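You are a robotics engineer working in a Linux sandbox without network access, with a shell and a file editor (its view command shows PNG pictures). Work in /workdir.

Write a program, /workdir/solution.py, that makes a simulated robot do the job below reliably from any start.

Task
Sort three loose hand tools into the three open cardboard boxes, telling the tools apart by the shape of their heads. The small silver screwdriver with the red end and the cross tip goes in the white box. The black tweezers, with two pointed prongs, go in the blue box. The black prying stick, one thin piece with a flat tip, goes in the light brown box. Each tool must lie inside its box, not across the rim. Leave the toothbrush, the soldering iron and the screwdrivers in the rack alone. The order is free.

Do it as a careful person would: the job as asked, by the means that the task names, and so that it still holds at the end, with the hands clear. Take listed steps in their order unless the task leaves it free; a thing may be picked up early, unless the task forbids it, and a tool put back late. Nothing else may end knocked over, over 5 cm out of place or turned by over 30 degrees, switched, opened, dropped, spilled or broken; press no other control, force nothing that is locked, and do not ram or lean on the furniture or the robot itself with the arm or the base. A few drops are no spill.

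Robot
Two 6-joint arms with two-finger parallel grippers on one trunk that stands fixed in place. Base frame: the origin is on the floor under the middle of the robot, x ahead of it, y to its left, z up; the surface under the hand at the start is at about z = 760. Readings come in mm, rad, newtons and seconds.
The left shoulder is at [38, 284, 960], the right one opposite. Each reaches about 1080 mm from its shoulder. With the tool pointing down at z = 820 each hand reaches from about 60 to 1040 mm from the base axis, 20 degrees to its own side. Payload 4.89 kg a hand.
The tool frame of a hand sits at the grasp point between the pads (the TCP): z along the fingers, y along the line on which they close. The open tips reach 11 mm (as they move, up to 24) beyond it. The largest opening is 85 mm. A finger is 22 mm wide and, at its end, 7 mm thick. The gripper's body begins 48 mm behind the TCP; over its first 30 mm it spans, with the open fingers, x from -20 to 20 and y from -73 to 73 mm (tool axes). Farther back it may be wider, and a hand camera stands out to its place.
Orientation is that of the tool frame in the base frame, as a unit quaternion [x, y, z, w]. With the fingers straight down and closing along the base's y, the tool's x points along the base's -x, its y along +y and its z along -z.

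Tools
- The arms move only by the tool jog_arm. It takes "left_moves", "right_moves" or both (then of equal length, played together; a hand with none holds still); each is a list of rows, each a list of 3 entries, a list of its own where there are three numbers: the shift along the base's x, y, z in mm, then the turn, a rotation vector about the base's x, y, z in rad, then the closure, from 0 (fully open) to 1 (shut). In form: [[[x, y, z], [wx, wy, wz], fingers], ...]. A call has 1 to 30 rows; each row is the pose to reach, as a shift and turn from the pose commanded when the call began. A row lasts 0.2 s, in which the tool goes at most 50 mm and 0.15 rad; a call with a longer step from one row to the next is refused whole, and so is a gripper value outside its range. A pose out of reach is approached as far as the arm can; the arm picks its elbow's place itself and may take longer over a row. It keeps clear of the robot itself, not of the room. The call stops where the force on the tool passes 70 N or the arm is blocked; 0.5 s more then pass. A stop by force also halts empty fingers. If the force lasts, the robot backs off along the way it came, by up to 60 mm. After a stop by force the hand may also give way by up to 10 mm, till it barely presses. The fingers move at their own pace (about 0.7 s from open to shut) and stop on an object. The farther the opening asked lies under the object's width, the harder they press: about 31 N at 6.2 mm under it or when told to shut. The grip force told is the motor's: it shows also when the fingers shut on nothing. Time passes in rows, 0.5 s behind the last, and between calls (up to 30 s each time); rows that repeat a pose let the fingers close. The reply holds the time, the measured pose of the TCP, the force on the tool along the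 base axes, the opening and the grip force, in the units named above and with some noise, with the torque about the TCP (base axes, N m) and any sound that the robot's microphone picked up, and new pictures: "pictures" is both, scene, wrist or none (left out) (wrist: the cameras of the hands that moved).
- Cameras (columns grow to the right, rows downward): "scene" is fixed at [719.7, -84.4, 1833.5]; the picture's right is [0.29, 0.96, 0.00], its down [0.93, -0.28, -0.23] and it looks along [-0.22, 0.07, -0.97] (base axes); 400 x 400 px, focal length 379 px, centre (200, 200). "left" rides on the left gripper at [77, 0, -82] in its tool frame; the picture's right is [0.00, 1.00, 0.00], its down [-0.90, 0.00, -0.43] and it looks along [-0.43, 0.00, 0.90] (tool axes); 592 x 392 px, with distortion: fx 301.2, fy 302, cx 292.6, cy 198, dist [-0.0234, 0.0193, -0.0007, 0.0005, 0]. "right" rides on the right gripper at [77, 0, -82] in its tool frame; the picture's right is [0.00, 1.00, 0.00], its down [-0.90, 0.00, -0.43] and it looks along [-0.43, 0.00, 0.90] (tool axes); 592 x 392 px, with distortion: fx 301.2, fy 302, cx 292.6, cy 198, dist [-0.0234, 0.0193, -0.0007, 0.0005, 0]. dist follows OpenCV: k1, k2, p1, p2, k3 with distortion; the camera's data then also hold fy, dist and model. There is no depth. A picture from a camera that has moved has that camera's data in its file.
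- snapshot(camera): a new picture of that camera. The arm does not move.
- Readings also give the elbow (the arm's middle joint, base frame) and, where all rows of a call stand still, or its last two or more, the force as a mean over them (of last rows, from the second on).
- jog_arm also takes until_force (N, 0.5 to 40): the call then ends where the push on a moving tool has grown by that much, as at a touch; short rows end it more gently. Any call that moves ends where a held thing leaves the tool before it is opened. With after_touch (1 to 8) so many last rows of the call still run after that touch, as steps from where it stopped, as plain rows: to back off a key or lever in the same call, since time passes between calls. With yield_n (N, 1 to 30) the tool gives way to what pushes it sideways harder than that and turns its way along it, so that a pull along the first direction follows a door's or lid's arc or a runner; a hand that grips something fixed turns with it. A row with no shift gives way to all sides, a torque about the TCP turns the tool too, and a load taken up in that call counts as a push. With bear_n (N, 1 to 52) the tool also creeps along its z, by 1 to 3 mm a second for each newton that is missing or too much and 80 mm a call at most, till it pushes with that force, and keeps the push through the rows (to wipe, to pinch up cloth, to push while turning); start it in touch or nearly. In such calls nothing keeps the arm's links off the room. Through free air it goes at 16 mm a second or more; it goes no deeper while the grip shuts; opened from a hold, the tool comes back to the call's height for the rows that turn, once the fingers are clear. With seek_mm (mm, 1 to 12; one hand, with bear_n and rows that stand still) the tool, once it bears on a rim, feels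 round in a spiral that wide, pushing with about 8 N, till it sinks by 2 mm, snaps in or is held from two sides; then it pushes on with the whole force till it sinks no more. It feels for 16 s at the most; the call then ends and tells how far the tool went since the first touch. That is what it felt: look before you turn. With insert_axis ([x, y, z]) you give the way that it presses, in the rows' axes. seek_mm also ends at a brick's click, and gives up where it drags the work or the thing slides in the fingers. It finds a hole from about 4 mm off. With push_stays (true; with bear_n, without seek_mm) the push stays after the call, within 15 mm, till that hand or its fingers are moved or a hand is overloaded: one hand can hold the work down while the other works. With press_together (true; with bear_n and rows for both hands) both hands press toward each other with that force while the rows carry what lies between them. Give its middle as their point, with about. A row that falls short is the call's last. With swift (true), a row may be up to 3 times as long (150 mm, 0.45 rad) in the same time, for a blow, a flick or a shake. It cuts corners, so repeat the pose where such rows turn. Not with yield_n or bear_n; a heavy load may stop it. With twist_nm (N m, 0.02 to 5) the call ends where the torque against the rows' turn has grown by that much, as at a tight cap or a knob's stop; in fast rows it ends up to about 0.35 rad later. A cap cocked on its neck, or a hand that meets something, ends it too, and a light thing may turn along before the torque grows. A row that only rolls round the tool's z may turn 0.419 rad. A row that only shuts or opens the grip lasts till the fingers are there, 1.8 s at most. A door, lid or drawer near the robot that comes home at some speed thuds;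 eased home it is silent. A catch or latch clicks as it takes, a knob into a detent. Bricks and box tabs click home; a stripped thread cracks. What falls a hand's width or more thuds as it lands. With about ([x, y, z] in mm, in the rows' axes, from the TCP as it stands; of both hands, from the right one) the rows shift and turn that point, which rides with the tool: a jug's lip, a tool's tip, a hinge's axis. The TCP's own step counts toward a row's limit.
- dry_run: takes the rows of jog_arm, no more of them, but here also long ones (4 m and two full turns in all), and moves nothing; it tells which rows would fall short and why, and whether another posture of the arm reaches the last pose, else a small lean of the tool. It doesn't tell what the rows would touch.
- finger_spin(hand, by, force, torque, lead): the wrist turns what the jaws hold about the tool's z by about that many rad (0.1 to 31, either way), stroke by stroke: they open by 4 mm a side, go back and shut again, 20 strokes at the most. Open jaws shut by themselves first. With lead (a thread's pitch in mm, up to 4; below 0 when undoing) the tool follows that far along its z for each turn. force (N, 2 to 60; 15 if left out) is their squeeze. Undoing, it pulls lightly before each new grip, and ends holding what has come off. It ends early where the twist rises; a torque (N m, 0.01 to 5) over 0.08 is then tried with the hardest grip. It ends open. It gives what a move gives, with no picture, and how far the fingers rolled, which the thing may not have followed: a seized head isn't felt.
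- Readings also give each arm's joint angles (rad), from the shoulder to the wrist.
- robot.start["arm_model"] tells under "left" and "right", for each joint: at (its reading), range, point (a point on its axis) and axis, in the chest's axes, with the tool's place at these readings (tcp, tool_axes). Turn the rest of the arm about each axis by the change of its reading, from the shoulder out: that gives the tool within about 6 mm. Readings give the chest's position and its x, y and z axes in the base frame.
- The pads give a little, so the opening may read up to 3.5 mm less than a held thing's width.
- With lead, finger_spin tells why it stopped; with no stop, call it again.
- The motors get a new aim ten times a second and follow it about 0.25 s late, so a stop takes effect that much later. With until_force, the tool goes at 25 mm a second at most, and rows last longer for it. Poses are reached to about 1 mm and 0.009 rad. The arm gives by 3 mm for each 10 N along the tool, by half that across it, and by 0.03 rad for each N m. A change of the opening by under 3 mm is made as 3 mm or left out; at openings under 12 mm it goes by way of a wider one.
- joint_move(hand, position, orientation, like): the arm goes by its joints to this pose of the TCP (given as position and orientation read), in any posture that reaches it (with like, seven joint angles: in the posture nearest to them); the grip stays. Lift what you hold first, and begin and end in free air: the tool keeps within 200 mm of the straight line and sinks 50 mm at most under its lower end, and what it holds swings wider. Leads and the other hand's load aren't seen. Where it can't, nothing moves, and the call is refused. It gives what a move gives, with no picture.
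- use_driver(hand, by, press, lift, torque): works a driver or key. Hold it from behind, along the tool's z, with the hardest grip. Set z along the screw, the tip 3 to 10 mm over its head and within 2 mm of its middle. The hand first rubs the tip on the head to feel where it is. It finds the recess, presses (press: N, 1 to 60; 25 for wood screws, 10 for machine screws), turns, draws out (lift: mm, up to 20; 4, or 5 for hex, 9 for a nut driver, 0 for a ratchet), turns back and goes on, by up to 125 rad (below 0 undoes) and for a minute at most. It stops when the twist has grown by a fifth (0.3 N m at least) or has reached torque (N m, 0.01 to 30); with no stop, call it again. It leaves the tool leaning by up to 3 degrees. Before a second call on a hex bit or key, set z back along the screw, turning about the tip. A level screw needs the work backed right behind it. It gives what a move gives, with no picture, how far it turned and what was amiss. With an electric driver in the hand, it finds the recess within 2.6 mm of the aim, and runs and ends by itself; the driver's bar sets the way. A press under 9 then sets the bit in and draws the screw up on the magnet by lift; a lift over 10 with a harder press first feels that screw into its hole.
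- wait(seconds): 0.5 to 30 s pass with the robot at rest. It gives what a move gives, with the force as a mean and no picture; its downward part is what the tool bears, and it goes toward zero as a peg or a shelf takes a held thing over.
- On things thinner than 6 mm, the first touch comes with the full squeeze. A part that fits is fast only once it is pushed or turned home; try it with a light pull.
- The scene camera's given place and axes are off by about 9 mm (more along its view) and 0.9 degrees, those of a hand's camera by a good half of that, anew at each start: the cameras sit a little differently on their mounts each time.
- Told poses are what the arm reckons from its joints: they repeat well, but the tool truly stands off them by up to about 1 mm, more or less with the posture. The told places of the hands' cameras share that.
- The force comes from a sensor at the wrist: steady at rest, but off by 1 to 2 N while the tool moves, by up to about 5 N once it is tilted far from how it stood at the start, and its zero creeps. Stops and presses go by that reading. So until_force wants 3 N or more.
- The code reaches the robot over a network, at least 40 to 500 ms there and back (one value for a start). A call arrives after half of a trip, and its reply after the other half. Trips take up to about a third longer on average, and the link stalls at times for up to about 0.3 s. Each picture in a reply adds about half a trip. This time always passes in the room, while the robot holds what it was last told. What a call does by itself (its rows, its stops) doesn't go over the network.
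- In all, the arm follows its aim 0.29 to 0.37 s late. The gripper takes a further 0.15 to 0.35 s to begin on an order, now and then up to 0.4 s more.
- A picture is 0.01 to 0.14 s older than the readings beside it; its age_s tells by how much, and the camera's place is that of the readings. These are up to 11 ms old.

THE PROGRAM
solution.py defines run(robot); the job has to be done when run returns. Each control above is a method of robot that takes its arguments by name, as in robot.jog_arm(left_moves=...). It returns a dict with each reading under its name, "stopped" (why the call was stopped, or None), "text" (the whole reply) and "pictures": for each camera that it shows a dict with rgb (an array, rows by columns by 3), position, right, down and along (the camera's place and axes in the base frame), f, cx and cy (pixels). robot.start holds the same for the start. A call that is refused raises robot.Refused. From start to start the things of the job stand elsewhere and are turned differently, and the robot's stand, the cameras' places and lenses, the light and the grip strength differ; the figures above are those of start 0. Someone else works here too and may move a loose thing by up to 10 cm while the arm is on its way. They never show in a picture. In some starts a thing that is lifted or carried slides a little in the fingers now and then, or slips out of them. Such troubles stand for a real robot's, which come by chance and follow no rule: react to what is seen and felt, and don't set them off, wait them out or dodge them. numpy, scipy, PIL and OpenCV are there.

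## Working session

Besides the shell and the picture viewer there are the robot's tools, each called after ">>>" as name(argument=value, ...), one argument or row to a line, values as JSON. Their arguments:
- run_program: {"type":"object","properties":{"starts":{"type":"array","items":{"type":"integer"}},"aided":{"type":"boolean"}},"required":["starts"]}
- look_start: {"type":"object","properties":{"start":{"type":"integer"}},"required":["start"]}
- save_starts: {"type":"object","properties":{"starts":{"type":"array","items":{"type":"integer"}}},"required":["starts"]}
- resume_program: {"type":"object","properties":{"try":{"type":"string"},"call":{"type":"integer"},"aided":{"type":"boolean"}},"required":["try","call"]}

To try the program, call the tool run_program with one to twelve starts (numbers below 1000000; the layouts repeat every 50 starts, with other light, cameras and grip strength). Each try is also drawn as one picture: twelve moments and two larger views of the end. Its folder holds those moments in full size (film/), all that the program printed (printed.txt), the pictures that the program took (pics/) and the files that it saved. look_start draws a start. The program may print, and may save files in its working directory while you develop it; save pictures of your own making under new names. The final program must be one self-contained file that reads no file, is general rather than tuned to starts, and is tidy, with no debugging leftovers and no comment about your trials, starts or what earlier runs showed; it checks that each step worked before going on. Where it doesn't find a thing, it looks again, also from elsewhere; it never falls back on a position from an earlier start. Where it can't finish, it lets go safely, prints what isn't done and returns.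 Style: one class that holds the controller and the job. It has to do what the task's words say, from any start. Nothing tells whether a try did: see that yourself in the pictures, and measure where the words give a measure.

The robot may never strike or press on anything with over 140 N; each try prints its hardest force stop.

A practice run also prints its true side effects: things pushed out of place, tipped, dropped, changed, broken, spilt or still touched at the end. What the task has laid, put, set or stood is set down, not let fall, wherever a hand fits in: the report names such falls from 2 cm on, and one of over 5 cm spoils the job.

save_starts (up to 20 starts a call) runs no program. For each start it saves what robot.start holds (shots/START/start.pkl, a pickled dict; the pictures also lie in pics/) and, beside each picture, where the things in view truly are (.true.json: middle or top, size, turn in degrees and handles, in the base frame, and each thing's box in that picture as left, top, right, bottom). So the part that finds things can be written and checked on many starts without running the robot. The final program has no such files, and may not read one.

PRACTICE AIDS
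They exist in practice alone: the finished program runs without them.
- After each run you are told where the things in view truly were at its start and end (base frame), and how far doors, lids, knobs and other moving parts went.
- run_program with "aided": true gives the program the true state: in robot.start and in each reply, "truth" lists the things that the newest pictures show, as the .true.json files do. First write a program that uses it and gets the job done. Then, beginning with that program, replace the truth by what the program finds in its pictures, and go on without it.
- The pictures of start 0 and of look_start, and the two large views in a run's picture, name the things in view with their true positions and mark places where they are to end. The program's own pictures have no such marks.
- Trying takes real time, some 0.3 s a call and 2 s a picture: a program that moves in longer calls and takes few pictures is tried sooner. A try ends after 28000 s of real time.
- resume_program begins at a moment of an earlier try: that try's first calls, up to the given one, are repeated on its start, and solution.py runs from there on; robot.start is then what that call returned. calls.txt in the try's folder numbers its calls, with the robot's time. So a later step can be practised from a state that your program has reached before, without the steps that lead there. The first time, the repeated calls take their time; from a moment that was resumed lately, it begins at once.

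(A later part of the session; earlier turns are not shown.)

```bash
cd /workdir; for s in 1 4 6 9 10 11; do echo == $s; grep -B1 -E 'MOVED' runs/004_start$s/printed.txt | cut -c1-130; grep -E 'left the tool|thud' runs/004_start$s/printed.txt | cut -c1-150; done; echo; grep -E -A12 '^hover left 7' runs/004_start6/printed.txt | cut -c1-150 | head -24; grep -h "screwdriver'" runs/004_start*/printed.txt | cut -c30-170
```

```text
== 1
down left 47.2 [677.1, 419.1, 784.2] [-0.3, -0.1, 1.1] 25.7 0.1 stopped in row 13 (left hand): the force on the tool changed by as
   MOVED tweezers [677.0, 419.0, 763.0] 69.0 -> [724.0, 448.0, 763.0] 98.0
== 4
down left 74.8 [576.8, 607.4, 784.0] [0.3, -0.3, 1.6] 25.2 0.0 stopped in row 13 (left hand): the force on the tool changed by as 
   MOVED nylon spudger [576.0, 607.0, 762.0] 138.0 -> [555.0, 537.0, 762.0] 135.0
== 6
over left 80.8 [606.9, 437.2, 828.0] [0.3, -0.2, 0.3] 0.0 23.5 stopped in row 5 (left hand): the held thing left the tool; the commanded pose is now t
over left 97.9 [601.7, 374.7, 828.1] [0.8, -0.8, -0.4] 0.0 23.3 stopped in row 6 (left hand): the held thing left the tool; the commanded pose is now 
== 9
== 10
near left 41.5 [766.1, 255.6, 830.2] [0.4, -0.2, 1.1] 25.2 0.0  []
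   MOVED tweezers [766.0, 255.0, 763.0] -1.0 -> [797.0, 198.0, 763.0] 128.0
== 11
lift left 77.2 [631.6, 549.5, 828.0] [0.3, 0.3, 0.3] 0.0 26.0 stopped in row 5 (left hand): the held thing left the tool; the commanded pose is now th

er', 'centre': [673.0, -392.0, 810.0], 'size': [14.0, 13.0, 112.0], 'yaw': 90.0, 'tilt': 90, 'foot_top_z': [801.0, 818.0]}
er', 'centre': [635.0, -269.0, 809.0], 'size': [14.0, 13.0, 112.0], 'yaw': 70.0, 'tilt': 90, 'foot_top_z': [801.0, 818.0]}
er', 'centre': [635.0, -270.0, 770.0], 'size': [14.0, 13.0, 112.0], 'yaw': 70.0, 'tilt': 91, 'foot_top_z': [761.0, 780.0]}
er', 'centre': [674.0, -392.0, 810.0], 'size': [14.0, 13.0, 112.0], 'yaw': 85.0, 'tilt': 91, 'foot_top_z': [801.0, 819.0]}
er', 'centre': [690.0, -249.0, 811.0], 'size': [14.0, 13.0, 112.0], 'yaw': 87.0, 'tilt': 91, 'foot_top_z': [802.0, 819.0]}
er', 'centre': [690.0, -250.0, 770.0], 'size': [14.0, 13.0, 112.0], 'yaw': 88.0, 'tilt': 91, 'foot_top_z': [762.0, 779.0]}
er', 'centre': [674.0, -343.0, 810.0], 'size': [14.0, 13.0, 112.0], 'yaw': 88.0, 'tilt': 90, 'foot_top_z': [802.0, 818.0]}
er', 'centre': [722.0, -219.0, 809.0], 'size': [14.0, 13.0, 112.0], 'yaw': -1.0, 'tilt': 91, 'foot_top_z': [800.0, 817.0]}
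er', 'centre': [721.0, -220.0, 770.0], 'size': [14.0, 13.0, 112.0], 'yaw': -3.0, 'tilt': 91, 'foot_top_z': [763.0, 778.0]}
er', 'centre': [573.0, -341.0, 810.0], 'size': [14.0, 13.0, 112.0], 'yaw': 88.0, 'tilt': 91, 'foot_top_z': [801.0, 818.0]}
er', 'centre': [535.0, -231.0, 809.0], 'size': [14.0, 13.0, 112.0], 'yaw': 96.0, 'tilt': 90, 'foot_top_z': [801.0, 817.0]}
er', 'centre': [536.0, -231.0, 770.0], 'size': [14.0, 13.0, 112.0], 'yaw': 94.0, 'tilt': 91, 'foot_top_z': [762.0, 779.0]}
er', 'centre': [623.0, -392.0, 808.0], 'size': [14.0, 13.0, 112.0], 'yaw': 90.0, 'tilt': 90, 'foot_top_z': [800.0, 817.0]}
er', 'centre': [610.0, -235.0, 809.0], 'size': [14.0, 13.0, 112.0], 'yaw': 90.0, 'tilt': 91, 'foot_top_z': [800.0, 817.0]}
er', 'centre': [611.0, -235.0, 770.0], 'size': [14.0, 13.0, 112.0], 'yaw': 90.0, 'tilt': 91, 'foot_top_z': [762.0, 779.0]}
er', 'centre': [674.0, -342.0, 809.0], 'size': [14.0, 13.0, 112.0], 'yaw': 88.0, 'tilt': 91, 'foot_top_z': [800.0, 818.0]}
er', 'centre': [630.0, -174.0, 809.0], 'size': [14.0, 13.0, 112.0], 'yaw': 90.0, 'tilt': 91, 'foot_top_z': [800.0, 818.0]}
er', 'centre': [630.0, -173.0, 770.0], 'size': [14.0, 13.0, 112.0], 'yaw': 91.0, 'tilt': 91, 'foot_top_z': [762.0, 779.0]}
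```

```bash
cd /workdir; cat > dev/v0.py <<'E'
import numpy as np, cv2, itertools
from types import SimpleNamespace as NS
from scipy.optimize import least_squares
from scipy.spatial.transform import Rotation
TOP=760.0
class V:
    def __init__(self): self.mount={'left':np.zeros(6),'right':np.zeros(6)}
    def view(self, hand, reply):
        pic=reply['pictures'][hand]
        v=NS(hand=hand,pic=pic,rgb=np.asarray(pic['rgb'],np.float32),tcp=np.array(reply[hand+'_position']),
             tool=Rotation.from_quat(reply[hand+'_orientation']).as_matrix(),opening=reply[hand+'_gripper_width'])
        v.origin,v.axes=self.camera_pose(pic,self.mount[hand]); return v
    @staticmethod
    def camera_pose(pic,mount):
        axes=np.column_stack([pic['right'],pic['down'],pic['along']])
        return pic['position']+axes@mount[:3], axes@Rotation.from_rotvec(mount[3:]).as_matrix()
    @staticmethod
    def project(v,points):
        pic=v.pic
        q=(points-v.origin)@v.axes
        depth=np.maximum(q[...,2],1.0)
        x=np.clip(q[...,0]/depth,-1.6,1.6); y=np.clip(q[...,1]/depth,-1.6,1.6)
        k1,k2,p1,p2,k3=pic.get('dist',np.zeros(5)); r2=x*x+y*y
        g=1+r2*(k1+r2*(k2+r2*k3))
        return np.stack([pic['f']*(x*g+2*p1*x*y+p2*(r2+2*x*x))+pic['cx'], pic.get('fy',pic['f'])*(y*g+p1*(r2+2*y*y)+2*p2*x*y)+pic['cy']],-1).astype(np.float32)
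    def clear_mask(self,v):
        mask=np.ones(v.rgb.shape[:2],np.uint8)
        h=v.opening/2; tip=26-13*(min(v.opening,85)/85)**3
        for side in (-1,1):
            for ys,zs,xs in (((h-2,h+11),(tip-42,tip),14),((h-2,h+20),(tip-55,tip-22),16),((h-2,h+32),(tip-70,tip-46),22),((h,h+48),(-75,tip-62),24)):
                c=np.array([[x,side*y,z] for x in (-xs,xs) for y in ys for z in zs],float)
                px=self.project(v,v.tcp+c@v.tool.T)
                cv2.fillConvexPoly(mask,cv2.convexHull(px.astype(np.int32)),0)
        mask[[0,1,-2,-1]]=0; mask[:,[0,1,-2,-1]]=0
        return mask
    def sample(self,v,xy,z):
        px=self.project(v,np.dstack([xy,np.full(xy.shape[:2],z)]))
        if not hasattr(v,'mask'): v.mask=self.clear_mask(v)
        return cv2.remap(v.rgb,px,None,cv2.INTER_LINEAR,borderMode=cv2.BORDER_REPLICATE), cv2.remap(v.mask,px,None,cv2.INTER_NEAREST)>0
    @staticmethod
    def grid(c,a,hl,hw,step=1.0):
        s,t=np.meshgrid(np.arange(-hl,hl+step/2,step),np.arange(-hw,hw+step/2,step),indexing='ij')
        return np.dstack([c[0]+s*np.cos(a)-t*np.sin(a),c[1]+s*np.sin(a)+t*np.cos(a)])
    def calibrate(self,hand,views):
        xy=self.grid(np.mean([v.tcp[:2] for v in views],0)+[30,0],0,220,380,1.25)
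        mount=self.mount[hand]
        for reach in (18,5):
            flat=[]
            for v in views:
                v.origin,v.axes=self.camera_pose(v.pic,mount)
                rgb,ok=self.sample(v,xy,TOP)
                g=np.log(rgb.sum(2)+20)
                g=np.clip(cv2.GaussianBlur(g,(0,0),1.3)-cv2.GaussianBlur(g,(0,0),6),-0.08,0.08)
                flat.append((g,cv2.erode(ok.astype(np.uint8),np.ones((37,37)),borderValue=0)>0))
            pairs=[]; R=16; B=R+reach
            for i,j in itertools.combinations(range(len(views)),2):
                (a,oka),(b,okb)=flat[i],flat[j]; pa=[];pb=[]
                for r in range(B,a.shape[0]-B,12):
                    for c in range(B,a.shape[1]-B,12):
                        if not(oka[r,c] and okb[r,c]): continue
                        m=cv2.matchTemplate(b[r-B:r+B+1,c-B:c+B+1],a[r-R:r+R+1,c-R:c+R+1],cv2.TM_CCOEFF_NORMED)
                        y,x=np.unravel_index(m.argmax(),m.shape)
                        if m[y,x]<0.6 or min(y,x)==0 or max(y,x)==2*reach: continue
                        gy,gx=np.gradient(m[y-1:y+2,x-1:x+2])
                        cross=(m[y+1,x+1]+m[y-1,x-1]-m[y+1,x-1]-m[y-1,x+1])/4
                        H=np.array([[m[y+1,x]+m[y-1,x]-2*m[y,x],cross],[cross,m[y,x+1]+m[y,x-1]-2*m[y,x]]])
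                        e=np.linalg.eigvalsh(-H)
                        if e[0]<0.02 or e[0]<0.15*e[1]: continue
                        d=np.array([y,x])-reach-np.linalg.solve(H,[gy[1,1],gx[1,1]])
                        pa.append(xy[r,c]); pb.append(xy[r,c]+1.25*d)
                if pa:
                    rays=[(np.column_stack([p,np.full(len(p),TOP)])-views[k].origin)@views[k].axes for k,p in ((i,pa),(j,pb))]
                    pairs.append((i,j,*rays))
            def land(k,rays,m):
                o,A=self.camera_pose(views[k].pic,m); d=rays@A.T
                return o[:2]+d[:,:2]*((TOP-o[2])/d[:,2:])
            def gaps(m): return np.vstack([land(i,a,m)-land(j,b,m) for i,j,a,b in pairs])
            sc=np.array([5,5,5,.01,.01,.01])
            for soft in (4,1.5,0.6):
                mount=least_squares(lambda m:np.r_[gaps(m).ravel(),0.3*m/sc],mount,x_scale=sc,loss='cauchy',f_scale=soft).x
            e=np.linalg.norm(gaps(mount),axis=1)
            print('   ',hand,reach,len(e),(e<1.2).sum(),round(np.median(e),2),np.round(mount[:3],1),np.round(np.degrees(mount[3:]),2))
        self.mount[hand]=mount
E
cat > dev/t0.py <<'E'
import sys,pickle,time; sys.path.insert(0,'dev')
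from v0 import *
for s in (1,4,6,9,10,11):
    L=pickle.load(open(f'runs/004_start{s}/log.pkl','rb')); v=V(); t=time.time(); print(s)
    for h in ('left','right'): v.calibrate(h,[v.view(h,r) for r in L[1:4]])
    pickle.dump(v.mount,open(f'runs/004_start{s}/mount.pkl','wb'))
    print(time.time()-t)
    if s in(1,10):
      ims=[]
      for r in [x for x in L if x['tag'] in('cal1','near','over')][:7]:
        for h in r['pictures']:
            w=v.view(h,r); m=v.clear_mask(w); im=(255*(w.rgb/255)**0.6).astype(np.uint8)
            cs,_=cv2.findContours(1-m,cv2.RETR_LIST,cv2.CHAIN_APPROX_NONE); cv2.drawContours(im,cs,-1,(0,255,0),1)
            ims.append(im)
      cv2.imwrite(f'view/k{s}.png',np.vstack([np.hstack(ims[0:3]),np.hstack(ims[3:6])])[...,::-1])
E
python3 dev/t0.py
```

```text
1
    left 18 1027 992 0.24 [-0.9  3.9  2.8] [0.12 0.09 0.48]
    left 5 1045 1014 0.24 [-1.   3.8  2.9] [0.11 0.1  0.46]
    right 18 676 490 0.39 [ 0.6 -1.   8.4] [ 0.14  0.4  -0.03]
    right 5 662 497 0.38 [ 0.5 -1.   8.3] [ 0.15  0.41 -0.05]
1.8874616622924805
4
    left 18 1172 1095 0.24 [1.9 1.7 1.7] [0.03 0.04 0.32]
    left 5 1172 1086 0.23 [1.9 1.6 1.6] [0.01 0.05 0.3 ]
    right 18 1000 804 0.3 [-4.1 -3.1  7.5] [-0.17 -0.15  0.43]
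    right 5 924 782 0.28 [-4.1 -3.1  7.4] [-0.17 -0.15  0.42]
2.217641830444336
6
    left 18 1146 1115 0.26 [0.7 4.2 8.9] [-0.53  0.16  0.72]
    left 5 1134 1097 0.25 [0.6 4.  8.9] [-0.55  0.17  0.7 ]
    right 18 812 628 0.49 [ 1.7 -3.3  9.3] [-0.23 -0.11 -1.07]
    right 5 769 607 0.47 [ 1.6 -3.3  9. ] [-0.23 -0.1  -1.08]
1.911384105682373
9
    left 18 937 872 0.27 [1.3 2.7 1.9] [-0.7  -0.12  0.42]
    left 5 941 895 0.26 [1.3 2.7 1.9] [-0.7  -0.11  0.41]
    right 18 799 635 0.3 [-1.5 -2.4 12. ] [-0.4   0.27  0.32]
    right 5 748 623 0.27 [-1.4 -2.4 12.2] [-0.4   0.26  0.34]
1.768099069595337
10
    left 18 945 894 0.36 [ 5.6  1.3 -3.4] [-0.28  0.45  0.62]
    left 5 978 912 0.35 [ 5.6  1.3 -3.5] [-0.29  0.44  0.63]
    right 18 662 459 0.58 [-4.  -2.7 -5.9] [-0.18  0.12 -0.86]
    right 5 680 493 0.51 [-4.  -2.7 -6.1] [-0.19  0.13 -0.87]
1.9227185249328613
11
    left 18 1028 975 0.31 [7.2 4.5 4.1] [ 0.33 -0.08  0.05]
    left 5 1072 1015 0.31 [7.2 4.6 4.1] [ 0.34 -0.07  0.04]
    right 18 749 560 0.41 [-4.5 -3.6  0. ] [ 0.08 -0.04 -0.78]
    right 5 746 575 0.42 [-4.6 -3.6 -0.1] [ 0.07 -0.03 -0.81]
1.7167179584503174
```

View /workdir/view/k10.png

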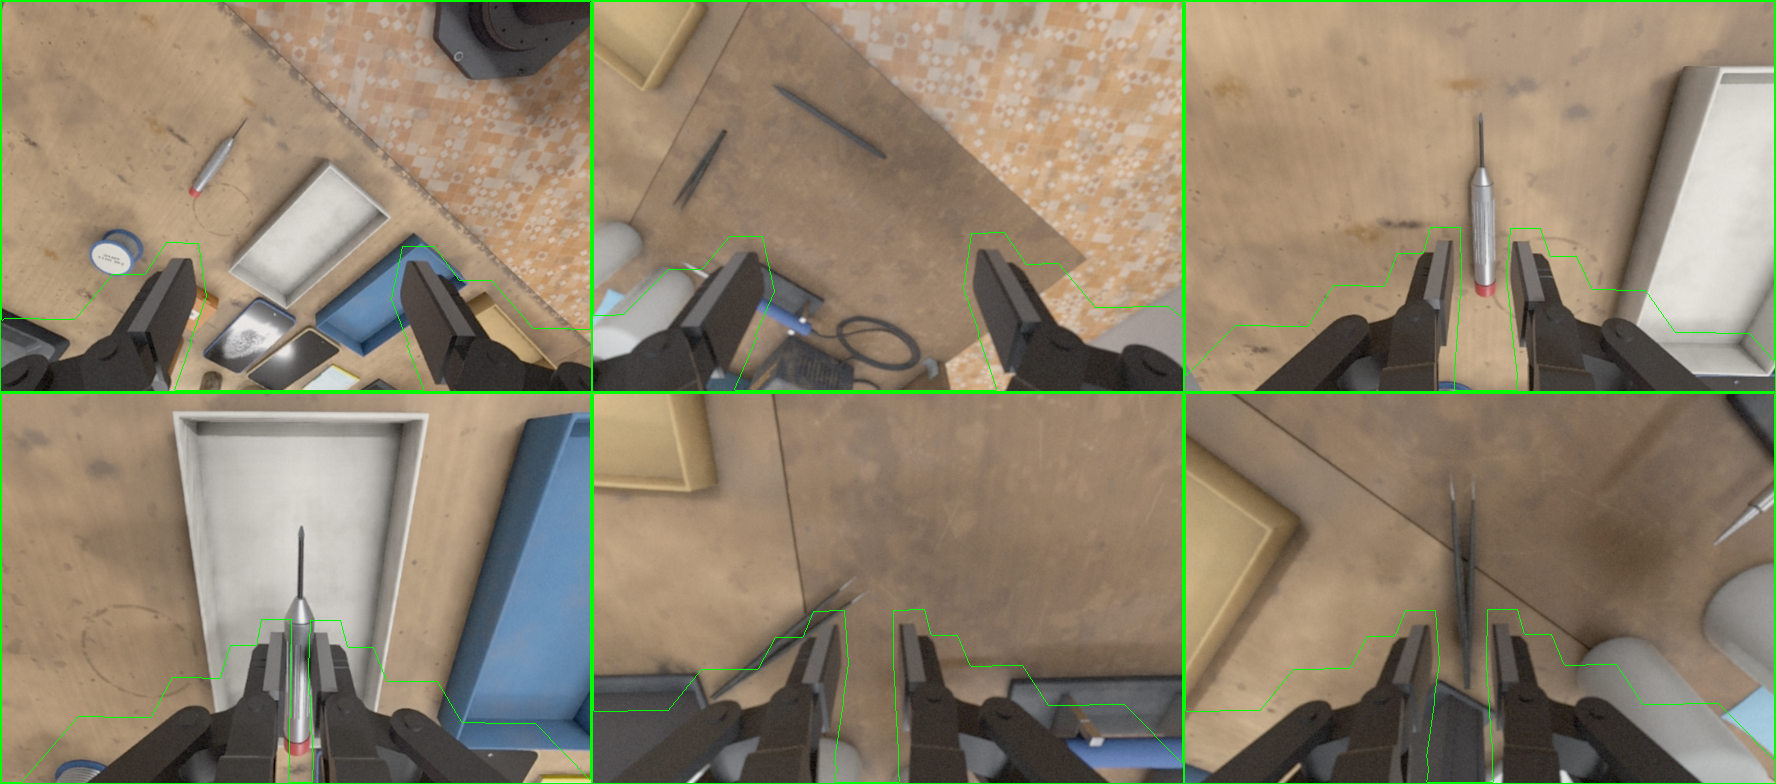

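```bash
cd /workdir; cat > dev/t1.py <<'E'
import sys,pickle,json; sys.path.insert(0,'dev')
from v0 import *
def feat(c): l=np.log(c+2); return np.array([l[0]-l[2], l[1]-(l[0]+l[2])/2, l.mean()])
v=V(); A={}
for s in range(30):
    d=pickle.load(open(f'shots/{s}/start.pkl','rb')); T={}
    for c in('scene','left','right'):
        for t in json.load(open(f'shots/{s}/pics/000_{c}.true.json'))['things']: T[t['name']]=t
    for h in('left','right'):
        w=v.view(h,d); sd=T['cross screwdriver']['centre']
        c=np.array(sd[:2])+([0,-50] if h=='right' else [0,600])
        rgb,ok=v.sample(w,v.grid(c,0,70,35,2),760)
        if ok.sum()<100: continue
        tb=feat(np.median(rgb[ok],0)); A.setdefault('table '+h,[]).append(tb)
        if h=='left':
            rgb,ok=v.sample(w,v.grid(c+[0,170],0,70,50,2),760)
            if ok.sum()>100: A.setdefault('darktable',[]).append(feat(np.median(rgb[ok],0))-tb)
        for n in('display box','back glass box','glass guard box'):
            t=T[n]; rgb,ok=v.sample(w,v.grid(t['centre'],np.radians(t['yaw']),75,30,2),775)
            if ok.mean()>.3: A.setdefault(n+' '+h,[]).append(feat(np.median(rgb[ok],0))-tb)
np.set_printoptions(precision=2,suppress=True)
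for k,a in A.items(): a=np.array(a); print(k,len(a),a.min(0),np.median(a,0),a.max(0))
ims=[]
for s in (1,4,6,9,10,11):
    L=pickle.load(open(f'runs/004_start{s}/log.pkl','rb')); v.mount=pickle.load(open(f'runs/004_start{s}/mount.pkl','rb'))
    seen=set()
    for r in L:
        if r['tag'] in('hover','check'):
            h=list(r['pictures'])[0]; w=v.view(h,r)
            for t in r['truth']:
                if t['name'] in('tweezers','nylon spudger','cross screwdriver') and np.linalg.norm(w.tcp[:2]-t['centre'][:2])<8 and (t['name'],r['tag']) not in seen:
                    seen.add((t['name'],r['tag']))
                    a=np.radians(t['yaw']+(90 if t['name'][0]=='c' else 0))
                    rgb,ok=v.sample(w,v.grid(t['centre'],a,80,13,1/3),t['centre'][2]); rgb=255*(rgb/255)**0.7
                    rgb[::30,[0,1,2,3,-1]]=255; rgb[[0,1,2,3,4,5,-1,-2,-3,-4,-5],39]=[0,255,0]
                    ims.append((t['name'],r['tag'],rgb.astype(np.uint8)))
ims.sort(key=lambda x:(x[1],x[0])); I=[x[2] for x in ims]; n=len(I)//2
cv2.imwrite('view/a.png',np.vstack([np.hstack(I[:n]),np.hstack(I[n:2*n])])[...,::-1])
E
python3 dev/t1.py
```

```text
table left 30 [0.51 0.01 4.14] [0.63 0.03 4.43] [0.86 0.06 4.7 ]
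darktable 30 [ 0.01 -0.02 -0.1 ] [ 0.04 -0.01 -0.03] [0.08 0.01 0.1 ]
back glass box left 24 [-1.48  0.01 -0.01] [-1.44  0.03  0.14] [-1.37  0.05  0.34]
glass guard box left 30 [0.12 0.1  0.2 ] [0.18 0.11 0.35] [0.23 0.13 0.51]
table right 30 [0.34 0.02 4.49] [0.63 0.06 4.79] [0.77 0.11 5.03]
display box right 30 [-0.58 -0.05  0.44] [-0.53 -0.03  0.52] [-0.51 -0.03  0.65]
back glass box right 30 [-1.47 -0.02 -0.33] [-1.41  0.   -0.22] [-1.37  0.01 -0.03]
glass guard box right 13 [ 0.12  0.07 -0.22] [0.16 0.08 0.07] [0.21 0.1  0.2 ]
display box left 3 [-0.57 -0.01  0.77] [-0.54 -0.01  0.89] [-0.54 -0.    0.91]
```

View /workdir/view/a.png

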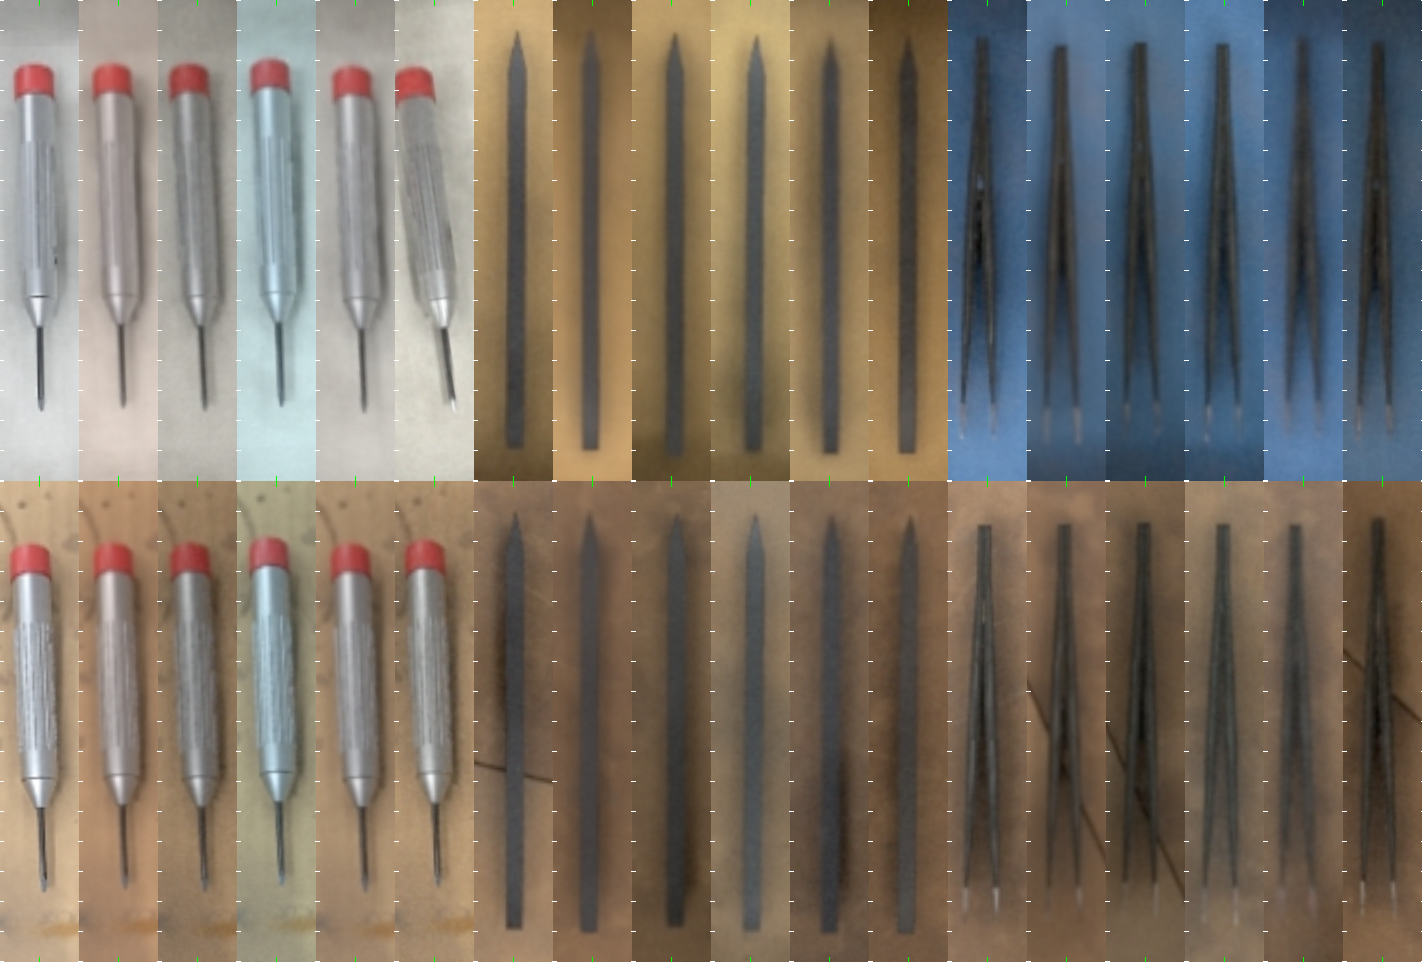

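```bash
cd /workdir; cat > dev/head.py <<'E'
"""Sort a screwdriver, tweezers and a prying stick into three cardboard boxes.

Lengths are in mm, angles in rad, places in the base frame. The hands always point
straight down; a hand's heading is the direction in which its camera looks.
"""
import itertools
from types import SimpleNamespace

import cv2
import numpy as np
from scipy.optimize import least_squares, minimize
from scipy.spatial.transform import Rotation

# The job, in the order in which it is done: each tool and the colour of its box.
JOB = {"screwdriver": "white", "tweezers": "blue", "stick": "brown"}

# Bench and boxes.
BENCH = 760.0
BOX_HALF = np.array([93.5, 48.5])
BOX_HEIGHT, BOX_WALL, BOX_FLOOR = 25.0, 3.0, 4.0

# Colours as (warmth, yellowness), see ToolSorter.colour; the wood sets the white balance.
WOOD = np.array([0.55, 0.03])
BOX_COLOUR = {"white": np.array([0.02, 0.0]), "blue": np.array([-0.88, 0.04]),
              "brown": np.array([0.73, 0.14])}

# Tools: length, greatest width, and the best place to hold them (from the middle, to the head).
LENGTH = {"screwdriver": 113.0, "tweezers": 132.0, "stick": 141.0}
WIDTH = {"screwdriver": 12.5, "tweezers": 9.0, "stick": 6.0}
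HOLD_AT = {"screwdriver": -13.0, "tweezers": 0.0, "stick": 0.0}
CAP_TO_MIDDLE = 52.0
TWEEZER_TIPS = 12.0

# Gripper.
FULL_OPENING = 85.0
TIP_REACH = 24.0
FINGER_HALF_WIDTH, FINGER_THICKNESS = 11.0, 8.0
TOUCH_N = 3.5
SIDE = {"left": 1.0, "right": -1.0}
POINTING_DOWN = Rotation.from_quat([0.0, 1.0, 0.0, 0.0])

# Heights of the TCP.
SURVEY_Z = BENCH + 320.0
LOOK_Z = BENCH + 175.0
CARRY_Z = BENCH + TIP_REACH + BOX_HEIGHT + 18.0


class ToolSorter:
    """Controller, vision and job."""

    def __init__(self, robot):
        self.robot = robot
        self.reply = robot.start
        self.closure = {hand: 0.0 for hand in SIDE}
        self.mount = {hand: np.zeros(6) for hand in SIDE}
        self.gains = {hand: np.ones(3, np.float32) for hand in SIDE}
        self.boxes = {}
        self.tools = {}

E
cat > dev/vision.py <<'E'
    # ------------------------------------------------------------------ geometry

    @staticmethod
    def unit(angle):
        return np.array([np.cos(angle), np.sin(angle)])

    @staticmethod
    def fold(angle, near=0.0):
        """The direction of the same line that lies nearest to `near`."""
        return near + (angle - near + np.pi / 2) % np.pi - np.pi / 2

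    @staticmethod
    def grid(centre, angle, half_length, half_width, step):
        """Points on the bench: rows run along `angle`, columns across it."""
        along, across = (np.arange(-round(half / step), round(half / step) + 1) * step
                         for half in (half_length, half_width))
        s, t = np.meshgrid(along, across, indexing="ij")
        cos, sin = np.cos(angle), np.sin(angle)
        return np.dstack([centre[0] + s * cos - t * sin, centre[1] + s * sin + t * cos])

    @staticmethod
    def in_box_frame(box, points):
        cos, sin = np.cos(box.angle), np.sin(box.angle)
        return (points - box.centre) @ np.array([[cos, -sin], [sin, cos]])

    def turned_maps(self, xy, maps, step_deg):
        """Yield the maps of an upright grid, turned so that rows run along each angle.

        With them comes a function that gives the bench point of a turned pixel.
        """
        rows, cols = xy.shape[:2]
        step = xy[1, 0, 0] - xy[0, 0, 0]
        middle = np.array([cols - 1, rows - 1]) / 2
        for angle in np.radians(np.arange(0, 180, step_deg)):
            cos, sin = np.cos(angle), np.sin(angle)
            size = (int(cols * abs(cos) + rows * sin), int(rows * abs(cos) + cols * sin))
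            turn = np.array([[cos, sin], [-sin, cos]])
            warp = np.column_stack([turn, middle - turn @ np.array(size) / 2])
            turned = [cv2.warpAffine(m, warp, size, flags=cv2.INTER_LINEAR | cv2.WARP_INVERSE_MAP)
                      for m in maps]
            yield angle, turned, lambda r, c, warp=warp: xy[0, 0] + step * (warp @ [c, r, 1])[::-1]

    # ------------------------------------------------------------------ cameras

    def view(self, hand, reply):
        """The hand's picture in this reply, with its corrected camera pose."""
        picture = reply["pictures"][hand]
        view = SimpleNamespace(picture=picture, tcp=np.array(reply[hand + "_position"]),
                               rgb=np.asarray(picture["rgb"], np.float32) * self.gains[hand])
        view.origin, view.axes = self.camera_pose(picture, self.mount[hand])
        view.clear = self.clear_of_fingers(view, reply[hand + "_orientation"],
                                           reply[hand + "_gripper_width"])
        return view

    @staticmethod
    def camera_pose(picture, mount):
        axes = np.column_stack([picture["right"], picture["down"], picture["along"]])
        return (picture["position"] + axes @ mount[:3],
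                axes @ Rotation.from_rotvec(mount[3:]).as_matrix())

    @staticmethod
    def project(view, points):
        picture = view.picture
        seen = (points - view.origin) @ view.axes
        depth = np.maximum(seen[..., 2], 1.0)
        x, y = (np.clip(seen[..., k] / depth, -1.6, 1.6) for k in (0, 1))
        k1, k2, p1, p2, k3 = picture.get("dist", np.zeros(5))
        r2 = x * x + y * y
        radial = 1 + r2 * (k1 + r2 * (k2 + r2 * k3))
        u = x * radial + 2 * p1 * x * y + p2 * (r2 + 2 * x * x)
        v = y * radial + p1 * (r2 + 2 * y * y) + 2 * p2 * x * y
        return np.stack([picture["f"] * u + picture["cx"],
                         picture.get("fy", picture["f"]) * v + picture["cy"]], -1).astype(np.float32)

    def clear_of_fingers(self, view, orientation, opening):
        """Mask of the pixels that the hand's own fingers do not cover."""
        mask = np.zeros(view.rgb.shape[:2], np.uint8)
        mask[2:-2, 2:-2] = 1
        tip = TIP_REACH + 1.5 - 13 * (opening / FULL_OPENING) ** 3
        links = ((13, 10, 0, 42), (14, 18, 22, 55), (19, 29, 48, 70), (21, 46, 64, 95))
        for side, (half_x, thickness, front, back) in itertools.product((-1, 1), links):
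            corners = [[x, side * (opening / 2 + y), tip - z] for x in (-half_x, half_x)
                       for y in (-1.5, thickness) for z in (front, back)]
            pixels = self.project(view, view.tcp + Rotation.from_quat(orientation).apply(corners))
            cv2.fillConvexPoly(mask, cv2.convexHull(pixels.astype(np.int32)), 0)
        return mask

    def sample(self, view, xy, height):
        """Colours of the points xy at this height, and whether each of them is in sight."""
        pixels = self.project(view, np.dstack([xy, np.full(xy.shape[:2], height)]))
        rgb = cv2.remap(view.rgb, pixels, None, cv2.INTER_LINEAR, borderMode=cv2.BORDER_REPLICATE)
        return rgb, cv2.remap(view.clear, pixels, None, cv2.INTER_NEAREST) > 0

    @staticmethod
    def colour(rgb):
        """Warmth (red over blue), yellowness (green over both) and brightness, as logarithms."""
        red, green, blue = np.moveaxis(np.log(rgb + 2), -1, 0)
        return red - blue, green - (red + blue) / 2, np.maximum(np.maximum(red, green), blue)

    def calibrate(self, hand, replies):
        """Find how the camera really sits on its mount, and its white balance.

        The mount is right when the bench's grain falls on the same places from all poses.
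        Returns whether enough of the grain agreed.
        """
        self.gains[hand] = np.ones(3, np.float32)
        views = [self.view(hand, reply) for reply in replies]
        xy = self.grid(np.mean([view.tcp[:2] for view in views], 0) + [30, 0], 0, 220, 380, 1.25)
        scale = np.array([5, 5, 5, 0.01, 0.01, 0.01])
        mount = self.mount[hand]

        def on_bench(view, rays, trial):
            origin, axes = self.camera_pose(view.picture, trial)
            rays = rays @ axes.T
            return origin[:2] + rays[:, :2] * ((BENCH - origin[2]) / rays[:, 2:])

        def gaps(trial):
            return np.vstack([on_bench(a, rays_a, trial) - on_bench(b, rays_b, trial)
                              for a, b, rays_a, rays_b, _ in pairs])

        for reach in (20, 5):
            for view in views:
                view.origin, view.axes = self.camera_pose(view.picture, mount)
            pairs = [(a, b, *self.match_grain(a, b, xy, reach))
                     for a, b in itertools.combinations(views, 2)]
            if len(gaps(mount)) < 40:
                return False
            for softness in (4.0, 1.5, 0.5):
                mount = least_squares(lambda m: np.r_[gaps(m).ravel(), 0.3 * m / scale], mount,
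                                      x_scale=scale, loss="cauchy", f_scale=softness).x
        agreed = np.linalg.norm(gaps(mount), axis=1) < 1.2
        if agreed.sum() < 40:
            return False
        warmth, yellowness, _ = self.colour(np.vstack([pair[4] for pair in pairs])[agreed])
        cast = np.array([np.median(warmth), np.median(yellowness)]) - WOOD
        self.gains[hand] = np.exp([-cast[0] / 2, -cast[1], cast[0] / 2]).astype(np.float32)
        self.mount[hand] = mount
        return True

    def match_grain(self, view_a, view_b, xy, reach, half=16):
        """Patches of the bench found in both views: their rays in each, and their colour."""
        step = xy[1, 0, 0] - xy[0, 0, 0]
        (rgb, clear_a), (rgb_b, clear_b) = (self.sample(v, xy, BENCH) for v in (view_a, view_b))
        a, b = (np.clip(cv2.GaussianBlur(g, (0, 0), 1.3) - cv2.GaussianBlur(g, (0, 0), 6), -0.08, 0.08)
                for g in (np.log(rgb.sum(2) + 20), np.log(rgb_b.sum(2) + 20)))
        usable = cv2.erode((clear_a & clear_b).astype(np.uint8), np.ones((2 * half + 5,) * 2))
        wide = half + reach
        found = []
        for r, c in itertools.product(*(range(wide, size - wide, 12) for size in a.shape)):
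            if not usable[r, c]:
                continue
            fit = cv2.matchTemplate(b[r - wide:r + wide + 1, c - wide:c + wide + 1],
                                    a[r - half:r + half + 1, c - half:c + half + 1],
                                    cv2.TM_CCOEFF_NORMED)
            i, j = np.unravel_index(fit.argmax(), fit.shape)
            if fit[i, j] < 0.6 or min(i, j) == 0 or max(i, j) == 2 * reach:
                continue
            p = fit[i - 1:i + 2, j - 1:j + 2]
            twist = (p[0, 2] + p[2, 0] - p[0, 0] - p[2, 2]) / 4
            bend = np.array([[2 * p[1, 1] - p[0, 1] - p[2, 1], twist],
                             [twist, 2 * p[1, 1] - p[1, 0] - p[1, 2]]])
            weak, strong = np.linalg.eigvalsh(bend)
            if weak > max(0.02, 0.15 * strong):
                slope = np.array([p[2, 1] - p[0, 1], p[1, 2] - p[1, 0]]) / 2
                shift = np.array([i, j]) - reach + np.linalg.solve(bend, slope)
                found.append([*xy[r, c], BENCH, *(xy[r, c] + step * shift), BENCH, *rgb[r, c]])
        found = np.reshape(found, (-1, 9))
        return ((found[:, :3] - view_a.origin) @ view_a.axes,
                (found[:, 3:6] - view_b.origin) @ view_b.axes, found[:, 6:])

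    # ------------------------------------------------------------------ seeing boxes

    def box_likeness(self, view, xy, name):
        """+1 where the picture has the box's colour, -1 where it has another, 0 out of sight."""
        rgb, clear = self.sample(view, xy, BENCH + BOX_HEIGHT)
        warmth, yellowness, brightness = self.colour(cv2.GaussianBlur(rgb, (0, 0), 0.7))
        d_warm, d_yellow = warmth - BOX_COLOUR[name][0], yellowness - BOX_COLOUR[name][1]
        if name == "brown":
            margin = np.minimum.reduce([(d_yellow + 0.1 * d_warm + 0.062) / 0.025,
                                        (0.14 - d_yellow) / 0.04, (0.33 - abs(d_warm - 0.08)) / 0.08])
        elif name == "blue":
            margin = np.minimum((0.62 - abs(d_warm)) / 0.2, (0.2 - abs(d_yellow)) / 0.05)
        else:
            margin = np.minimum.reduce([(0.27 - abs(d_warm)) / 0.1, (0.12 - abs(d_yellow)) / 0.04,
                                        (brightness - 4.1) / 0.2])
        return (np.clip(margin, -1, 1) * clear).astype(np.float32), clear

    def find_box(self, view, name, centre, reach):
        """The box of this colour within `reach` of `centre`, or None."""
        step = 3.0
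        xy = self.grid(centre, 0, reach[0] + 110, reach[1] + 110, step)
        likeness, _ = self.box_likeness(view, xy, name)
        inner, outer = (tuple(2 * int(h / step) + 1 for h in BOX_HALF[::-1] + grow) for grow in (0, 16))
        best = (0.12, None, None)
        for angle, (turned,), place in self.turned_maps(xy, [np.maximum(likeness, -0.5)], 5):
            inside, around = (cv2.boxFilter(turned, -1, size, normalize=False,
                                            borderType=cv2.BORDER_CONSTANT) for size in (inner, outer))
            score = (2 * inside - around) / np.prod(inner)
            r, c = np.unravel_index(score.argmax(), score.shape)
            if score[r, c] > best[0]:
                best = (score[r, c], place(r, c), angle)
        return None if best[1] is None else self.fit_box(view, name, *best[1:])

    def fit_box(self, view, name, centre, angle):
        """Fit the box's outline, as this camera sees it, to the patch of its colour."""
        xy = self.grid(centre, angle, 145, 100, 1.5)
        likeness, clear = self.box_likeness(view, xy, name)
        points, likeness = xy.reshape(-1, 2), likeness.ravel()
        shrink = 1 - BOX_HEIGHT / (view.origin[2] - BENCH)

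        def depth_inside(pose):
            rim = pose[:2] + self.grid([0, 0], pose[2] / 80, 1, 1, 1)[::2, ::2].reshape(-1, 2) * 0
            along, across = self.unit(pose[2] / 80), self.unit(pose[2] / 80 + np.pi / 2)
            rim = np.array([pose[:2] + i * BOX_HALF[0] * along + j * BOX_HALF[1] * across
                            for i in (-1, 1) for j in (-1, 1)])
            foot = view.origin[:2] + (rim - view.origin[:2]) * shrink
            hull = cv2.convexHull(np.vstack([rim, foot]).astype(np.float32))[:, 0].astype(float)
            edges = np.roll(hull, -1, 0) - hull
            normals = edges[:, ::-1] * [-1, 1] / (np.linalg.norm(edges, axis=1, keepdims=True) + 1e-9)
            return (normals @ points.T - (normals * hull).sum(1, keepdims=True)).min(0)

        def misfit(pose):
            return -likeness @ np.clip(depth_inside(pose) / 2, -1, 1) + 0.2 * np.abs(pose - start).sum()

        start = np.array([*centre, angle * 80])
        pose = minimize(misfit, start, method="Nelder-Mead",
                        options={"initial_simplex": np.vstack([start, start + 6 * np.eye(3)]),
                                 "xatol": 0.2, "fatol": 2.0}).x
        box = SimpleNamespace(centre=pose[:2], angle=self.fold(pose[2] / 80))
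        depth, clear = depth_inside(pose), clear.ravel()
        inside, border, outside = depth > 2, (depth > 2) & (depth < 9), (depth < -2) & (depth > -9)
        ends = np.abs(self.in_box_frame(box, points)) - BOX_HALF
        ends = ends[:, 0] > ends[:, 1]
        box.seen = clear[inside].mean()
        if box.seen < 0.4 or min((clear & outside & part).sum() for part in (ends, ~ends)) < 100:
            return None
        box.fill, box.edge, box.spill = ((likeness[zone & clear] > 0).mean()
                                         for zone in (inside, border, outside))
        return box if min(box.fill, box.edge) > 0.7 and box.spill < 0.25 else None

    # ------------------------------------------------------------------ seeing tools

    def find_tools(self, view, centre, reach):
        """All loose tools within `reach` of `centre`."""
        xy = self.grid(centre, 0, reach[0] + 75, reach[1] + 75, 1.5)
        return self.find_screwdrivers(view, xy) + self.find_black_tools(view, xy)

    def find_screwdrivers(self, view, xy):
        """Small red caps from which a silver body and a thin dark shaft lead off."""
        step = xy[1, 0, 0] - xy[0, 0, 0]
        rgb, clear = self.sample(view, xy, BENCH + 7)
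        warmth, yellowness, brightness = self.colour(rgb)
        red = (yellowness < -0.25) & (warmth > 0.6) & (brightness > 3.9) & clear
        count, labels, stats, _ = cv2.connectedComponentsWithStats(red.astype(np.uint8))
        found = []
        for k in range(1, count):
            if 40 < stats[k, cv2.CC_STAT_AREA] * step ** 2 < 320 and stats[k, 2:4].max() * step < 26:
                found.append(self.trace_screwdriver(view, xy[labels == k].mean(0)))
        return [tool for tool in found if tool]

    def trace_screwdriver(self, view, cap):
        angles = np.radians(np.arange(0, 360, 0.5))
        along = np.column_stack([np.cos(angles), np.sin(angles)])[:, None]
        across = along[..., ::-1] * [-1, 1]

        def lines(first, last, offsets):
            spokes = cap + along * np.arange(first, last, 2.0)[:, None]
            rgb, clear = zip(*(self.sample(view, spokes + across * t, BENCH + 7) for t in offsets))
            warmth, _, brightness = self.colour(np.mean(rgb, 0))
            return warmth, brightness, np.all(clear, 0)

        warmth, brightness, clear = lines(10, 68, (-4, -2, 0, 2, 4))
        sides = [lines(10, 68, (t,)) for t in (-10, 10)]
        contrast = np.minimum(*(np.hypot(warmth - w, (brightness - b) / 2) for w, b, _ in sides))
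        silver = ((abs(warmth) < 0.33) & (brightness > 3.9) & clear).mean(1)
        body = np.minimum(contrast, 0.5).mean(1)
        _, middle, clear = lines(84, 104, (0,))
        beside = np.minimum(*(lines(84, 104, (t,))[1] for t in (-3.5, 3.5)))
        shaft = (np.clip(beside - middle, 0, 0.4) * clear).mean(1)
        score = (body + shaft) * (silver > 0.75)
        best = score.argmax()
        if score[best] < 0.3:
            return None
        return SimpleNamespace(kind="screwdriver", angle=angles[best], score=score[best],
                               centre=cap + CAP_TO_MIDDLE * along[best, 0], whole=clear[best].all())

    def paleness(self, rgb):
        """Low on black things; shade on wood or coloured card keeps its colour and stays high."""
        warmth, _, brightness = self.colour(rgb)
        return brightness + np.minimum(abs(warmth), 0.55)

    def find_black_tools(self, view, xy):
        """Straight black bars of a tool's length that are darker than both their sides."""
        step = xy[1, 0, 0] - xy[0, 0, 0]
        rgb, clear = self.sample(view, xy, BENCH + 4)
        pale = self.paleness(cv2.GaussianBlur(rgb, (0, 0), 1.0))
        gap = round(9 / step)
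        lines = []
        for angle, (turned, seen), place in self.turned_maps(xy, [pale, clear.astype(np.float32)], 3):
            ridge = np.minimum(np.roll(turned, gap, 1), np.roll(turned, -gap, 1)) - turned
            score = cv2.blur(np.clip(ridge, -0.1, 0.6) * (seen > 0.99), (1, round(105 / step)),
                             borderType=cv2.BORDER_CONSTANT)
            for _ in range(3):
                r, c = np.unravel_index(score.argmax(), score.shape)
                if score[r, c] > 0.25:
                    lines.append((score[r, c], place(r, c), angle))
                score[max(r - 60, 0):r + 60, max(c - gap, 0):c + gap] = 0
        tried, found = [], []
        for _, centre, angle in sorted(lines, key=lambda line: -line[0]):
            line = SimpleNamespace(centre=centre, angle=angle)
            if len(tried) < 12 and not any(self.same_line(line, other) for other in tried):
                tried.append(line)
                tool = self.trace_black_tool(view, centre, angle)
                if tool and not any(self.same_line(tool, other) for other in found):
                    found.append(tool)
        return found

    def same_line(self, a, b, within=10.0):
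        along, across = np.abs(self.in_box_frame(b, a.centre))
        return along < 50 and across < within and abs(self.fold(a.angle - b.angle)) < 0.25

    def trace_black_tool(self, view, centre, angle):
        """Follow a black bar to its ends and name it by its head: two prongs, or one piece."""
        step = 0.5
        s, t = np.arange(-220, 221) * step, np.arange(-28, 29) * step
        for _ in range(3):
            rgb, clear = self.sample(view, self.grid(centre, angle, s[-1], t[-1], step), BENCH + 4)
            rgb = cv2.blur(rgb, (2 + 1, 5))
            pale = self.paleness(rgb)
            ground = np.minimum(pale[:, t < -7].max(1), pale[:, t > 7].max(1))
            ink = np.maximum(ground[:, None] - pale, 0) * (abs(t) <= 8)
            strength = ink[:, abs(t) <= 6.5].max(1)
            level = np.median(strength[abs(s) < 35])
            inked = (strength > 0.42 * level) & clear[:, abs(t) <= 3].all(1)
            inked = cv2.morphologyEx(inked.astype(np.uint8)[:, None], cv2.MORPH_CLOSE, np.ones((17, 1)))
            runs = cv2.connectedComponents(inked)[1][:, 0]
            rows = np.flatnonzero((runs == runs[len(s) // 2]) & (runs > 0))
            if level < 0.35 or len(rows) * step < 90:
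                return None
            weight = np.maximum(ink[rows] - 0.4 * strength[rows, None], 0) + 1e-6
            middle = weight @ t / weight.sum(1)
            trust = np.ones(len(rows))
            for _ in range(4):
                line = np.polyfit(s[rows], middle, 1, w=trust)
                crooked = np.abs(middle - np.polyval(line, s[rows]))
                trust = 1 / (1 + (crooked / 0.7) ** 2)
            half_way = s[rows].mean()
            centre = (centre + half_way * self.unit(angle)
                      + np.polyval(line, half_way) * self.unit(angle + np.pi / 2))
            angle += np.arctan(line[0])
        length = len(rows) * step
        warmth, _, brightness = self.colour(rgb[rows, ink[rows].argmax(1)])
        width = np.median((ink[rows] > 0.5 * strength[rows, None]).sum(1)) * step
        around = np.median(self.colour(rgb[rows][:, abs(t) > 10])[2])
        tool = SimpleNamespace(centre=centre, angle=angle, length=length, score=level,
                               width=width, warmth=np.median(warmth), dark=np.median(brightness), around=around, crooked=np.percentile(crooked, 70))
        if length > 168 or not 3.5 < width < 13 or tool.crooked > 1.2 or abs(tool.warmth) > 0.42 or tool.dark > min(around - 0.25, 4.6):
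            return None
        tool.whole = clear[max(rows[0] - 8, 0):rows[-1] + 9, abs(t) <= 3].all()
        forks = []
        for head in (rows[8:44], rows[-44:-8]):
            profile = np.median(ink[head], 0)
            prongs = min(profile[abs(t - side * 4.5) <= 1].max() for side in (-1, 1))
            forks.append((prongs - profile[abs(t) <= 0.5].mean()) / (profile.max() + 1e-6))
        tool.fork = max(forks)
        tool.forks = forks
        tool.kind = "tweezers" if tool.fork > -0.15 or length < 129 else "stick"
        if tool.kind == "tweezers":
            tool.angle += np.pi * (forks[0] > forks[1])
            tool.centre = centre + TWEEZER_TIPS / 2 * self.unit(tool.angle)
        return tool

E
cat dev/head.py dev/vision.py > dev/vis.py
cat > dev/t2.py <<'E'
import sys,pickle,json,time,glob; sys.path.insert(0,'dev')
from vis import *
np.set_printoptions(precision=2,suppress=True,linewidth=170)
NB={'white':'display box','blue':'back glass box','brown':'glass guard box'}
NT={'screwdriver':'cross screwdriver','tweezers':'tweezers','stick':'nylon spudger'}
A={}
for d in sys.argv[1:]:
    L=pickle.load(open(d+'/log.pkl','rb')); S=ToolSorter(SimpleNamespace(start=L[0]))
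    for h in SIDE: assert S.calibrate(h,L[1:4])
    T={}
    for i,r in enumerate(L):
        for t in r.get('truth',[]): T[t['name']]=t
        if not r.get('pictures'): continue
        for h in SIDE:
            if h not in r['pictures']: continue
            v=S.view(h,r); tag=r['tag']; far=v.tcp[2]>950
            reach=(160,330) if far else (110,110); c=v.tcp[:2]+([60,0] if far else 0)
            t0=time.time()
            for n in NB:
                b=S.find_box(v,n,c,reach); t=T[NB[n]]
                tb=SimpleNamespace(centre=np.array(t['centre'][:2]),angle=np.radians(t['yaw']))
                vis=S.sample(v,S.grid(tb.centre,tb.angle,93,48,3),785)[1].mean()
                if b is None:
                    if vis>0.75 and (abs(tb.centre-c)<reach).all() or np.linalg.norm(tb.centre-v.tcp[:2])<10 and tag!='set': print('miss box',d,i,tag,h,n,round(vis,2))
                    continue
                e=np.r_[S.in_box_frame(tb,b.centre),np.degrees(S.fold(b.angle-tb.angle))]
                if abs(e).max()>4: print('bad box',d,i,tag,h,n,e,round(b.seen,2),round(b.fill,2),round(b.edge,2),round(b.spill,2))
                else: A.setdefault(('box',n,'far' if far else tag),[]).append([*e,b.seen,b.fill,b.edge,b.spill])
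            t1=time.time()
            if tag in('over','set','lift'): continue
            F=S.find_tools(v,c,reach); got=set()
            A.setdefault(('time',far,''),[]).append([t1-t0,time.time()-t1])
            for f in F:
                n=min(NT,key=lambda n:np.linalg.norm(f.centre-T[NT[n]]['centre'][:2]) if NT[n] in T else 1e9); t=T[NT[n]]
                tb=SimpleNamespace(centre=np.array(t['centre'][:2]),angle=np.radians(t['yaw']+(90 if n=='screwdriver' else 0)))
                e=np.r_[S.in_box_frame(tb,f.centre),np.degrees(S.fold(f.angle-tb.angle))]; got.add(n)
                if not f.whole and abs(e[1])<4: continue
                if abs(e[0])>10 or abs(e[1:]).max()>4 or f.kind!=n: print('bad tool',d,i,tag,h,n,e,{k:(np.round(x,2) if not isinstance(x,str) else x) for k,x in vars(f).items()}.__repr__().replace('np.float64','').replace('np.float32',''))
                else: A.setdefault(('tool',n,'far' if far else tag),[]).append([*e,f.score]+([] if n=='screwdriver' else [f.length,f.fork,min(f.forks),f.width,f.warmth,f.dark,f.around-f.dark,f.crooked]))
            for n in NT:
                if n not in got and NT[n] in T:
                    t=T[NT[n]]; vis=S.sample(v,S.grid(t['centre'],np.radians(t['yaw']+(90 if n=='screwdriver' else 0)),75,5,2),765)[1].mean()
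                    if vis>0.99 and (abs(t['centre'][:2]-c)<reach).all(): print('miss tool',d,i,tag,h,n)
for k in sorted(A,key=str):
    a=np.array(A[k]); print(k,len(a),a.min(0),a.max(0))
E
time python3 dev/t2.py runs/004_start*
```

```text
Traceback (most recent call last):
numpy._core._exceptions._UFuncOutputCastingError: Cannot cast ufunc 'multiply' output from dtype('float64') to dtype('bool') with casting rule 'same_kind'

During handling of the above exception, another exception occurred:

Traceback (most recent call last):
  File "/workdir/dev/t2.py", line 38, in <module>
    if abs(e[0])>10 or abs(e[1:]).max()>4 or f.kind!=n: print('bad tool',d,i,tag,h,n,e,{k:(np.round(x,2) if not isinstance(x,str) else x) for k,x in vars(f).items()}.__repr__().replace('np.float64','').replace('np.float32',''))
                                                                                           ~~~~~~~~^^^^^
numpy._core._exceptions._UFuncOutputCastingError: Cannot cast ufunc 'multiply' output from dtype('float64') to dtype('bool') with casting rule 'same_kind'

real	0m3.737s
user	0m3.363s
sys	0m0.458s
```

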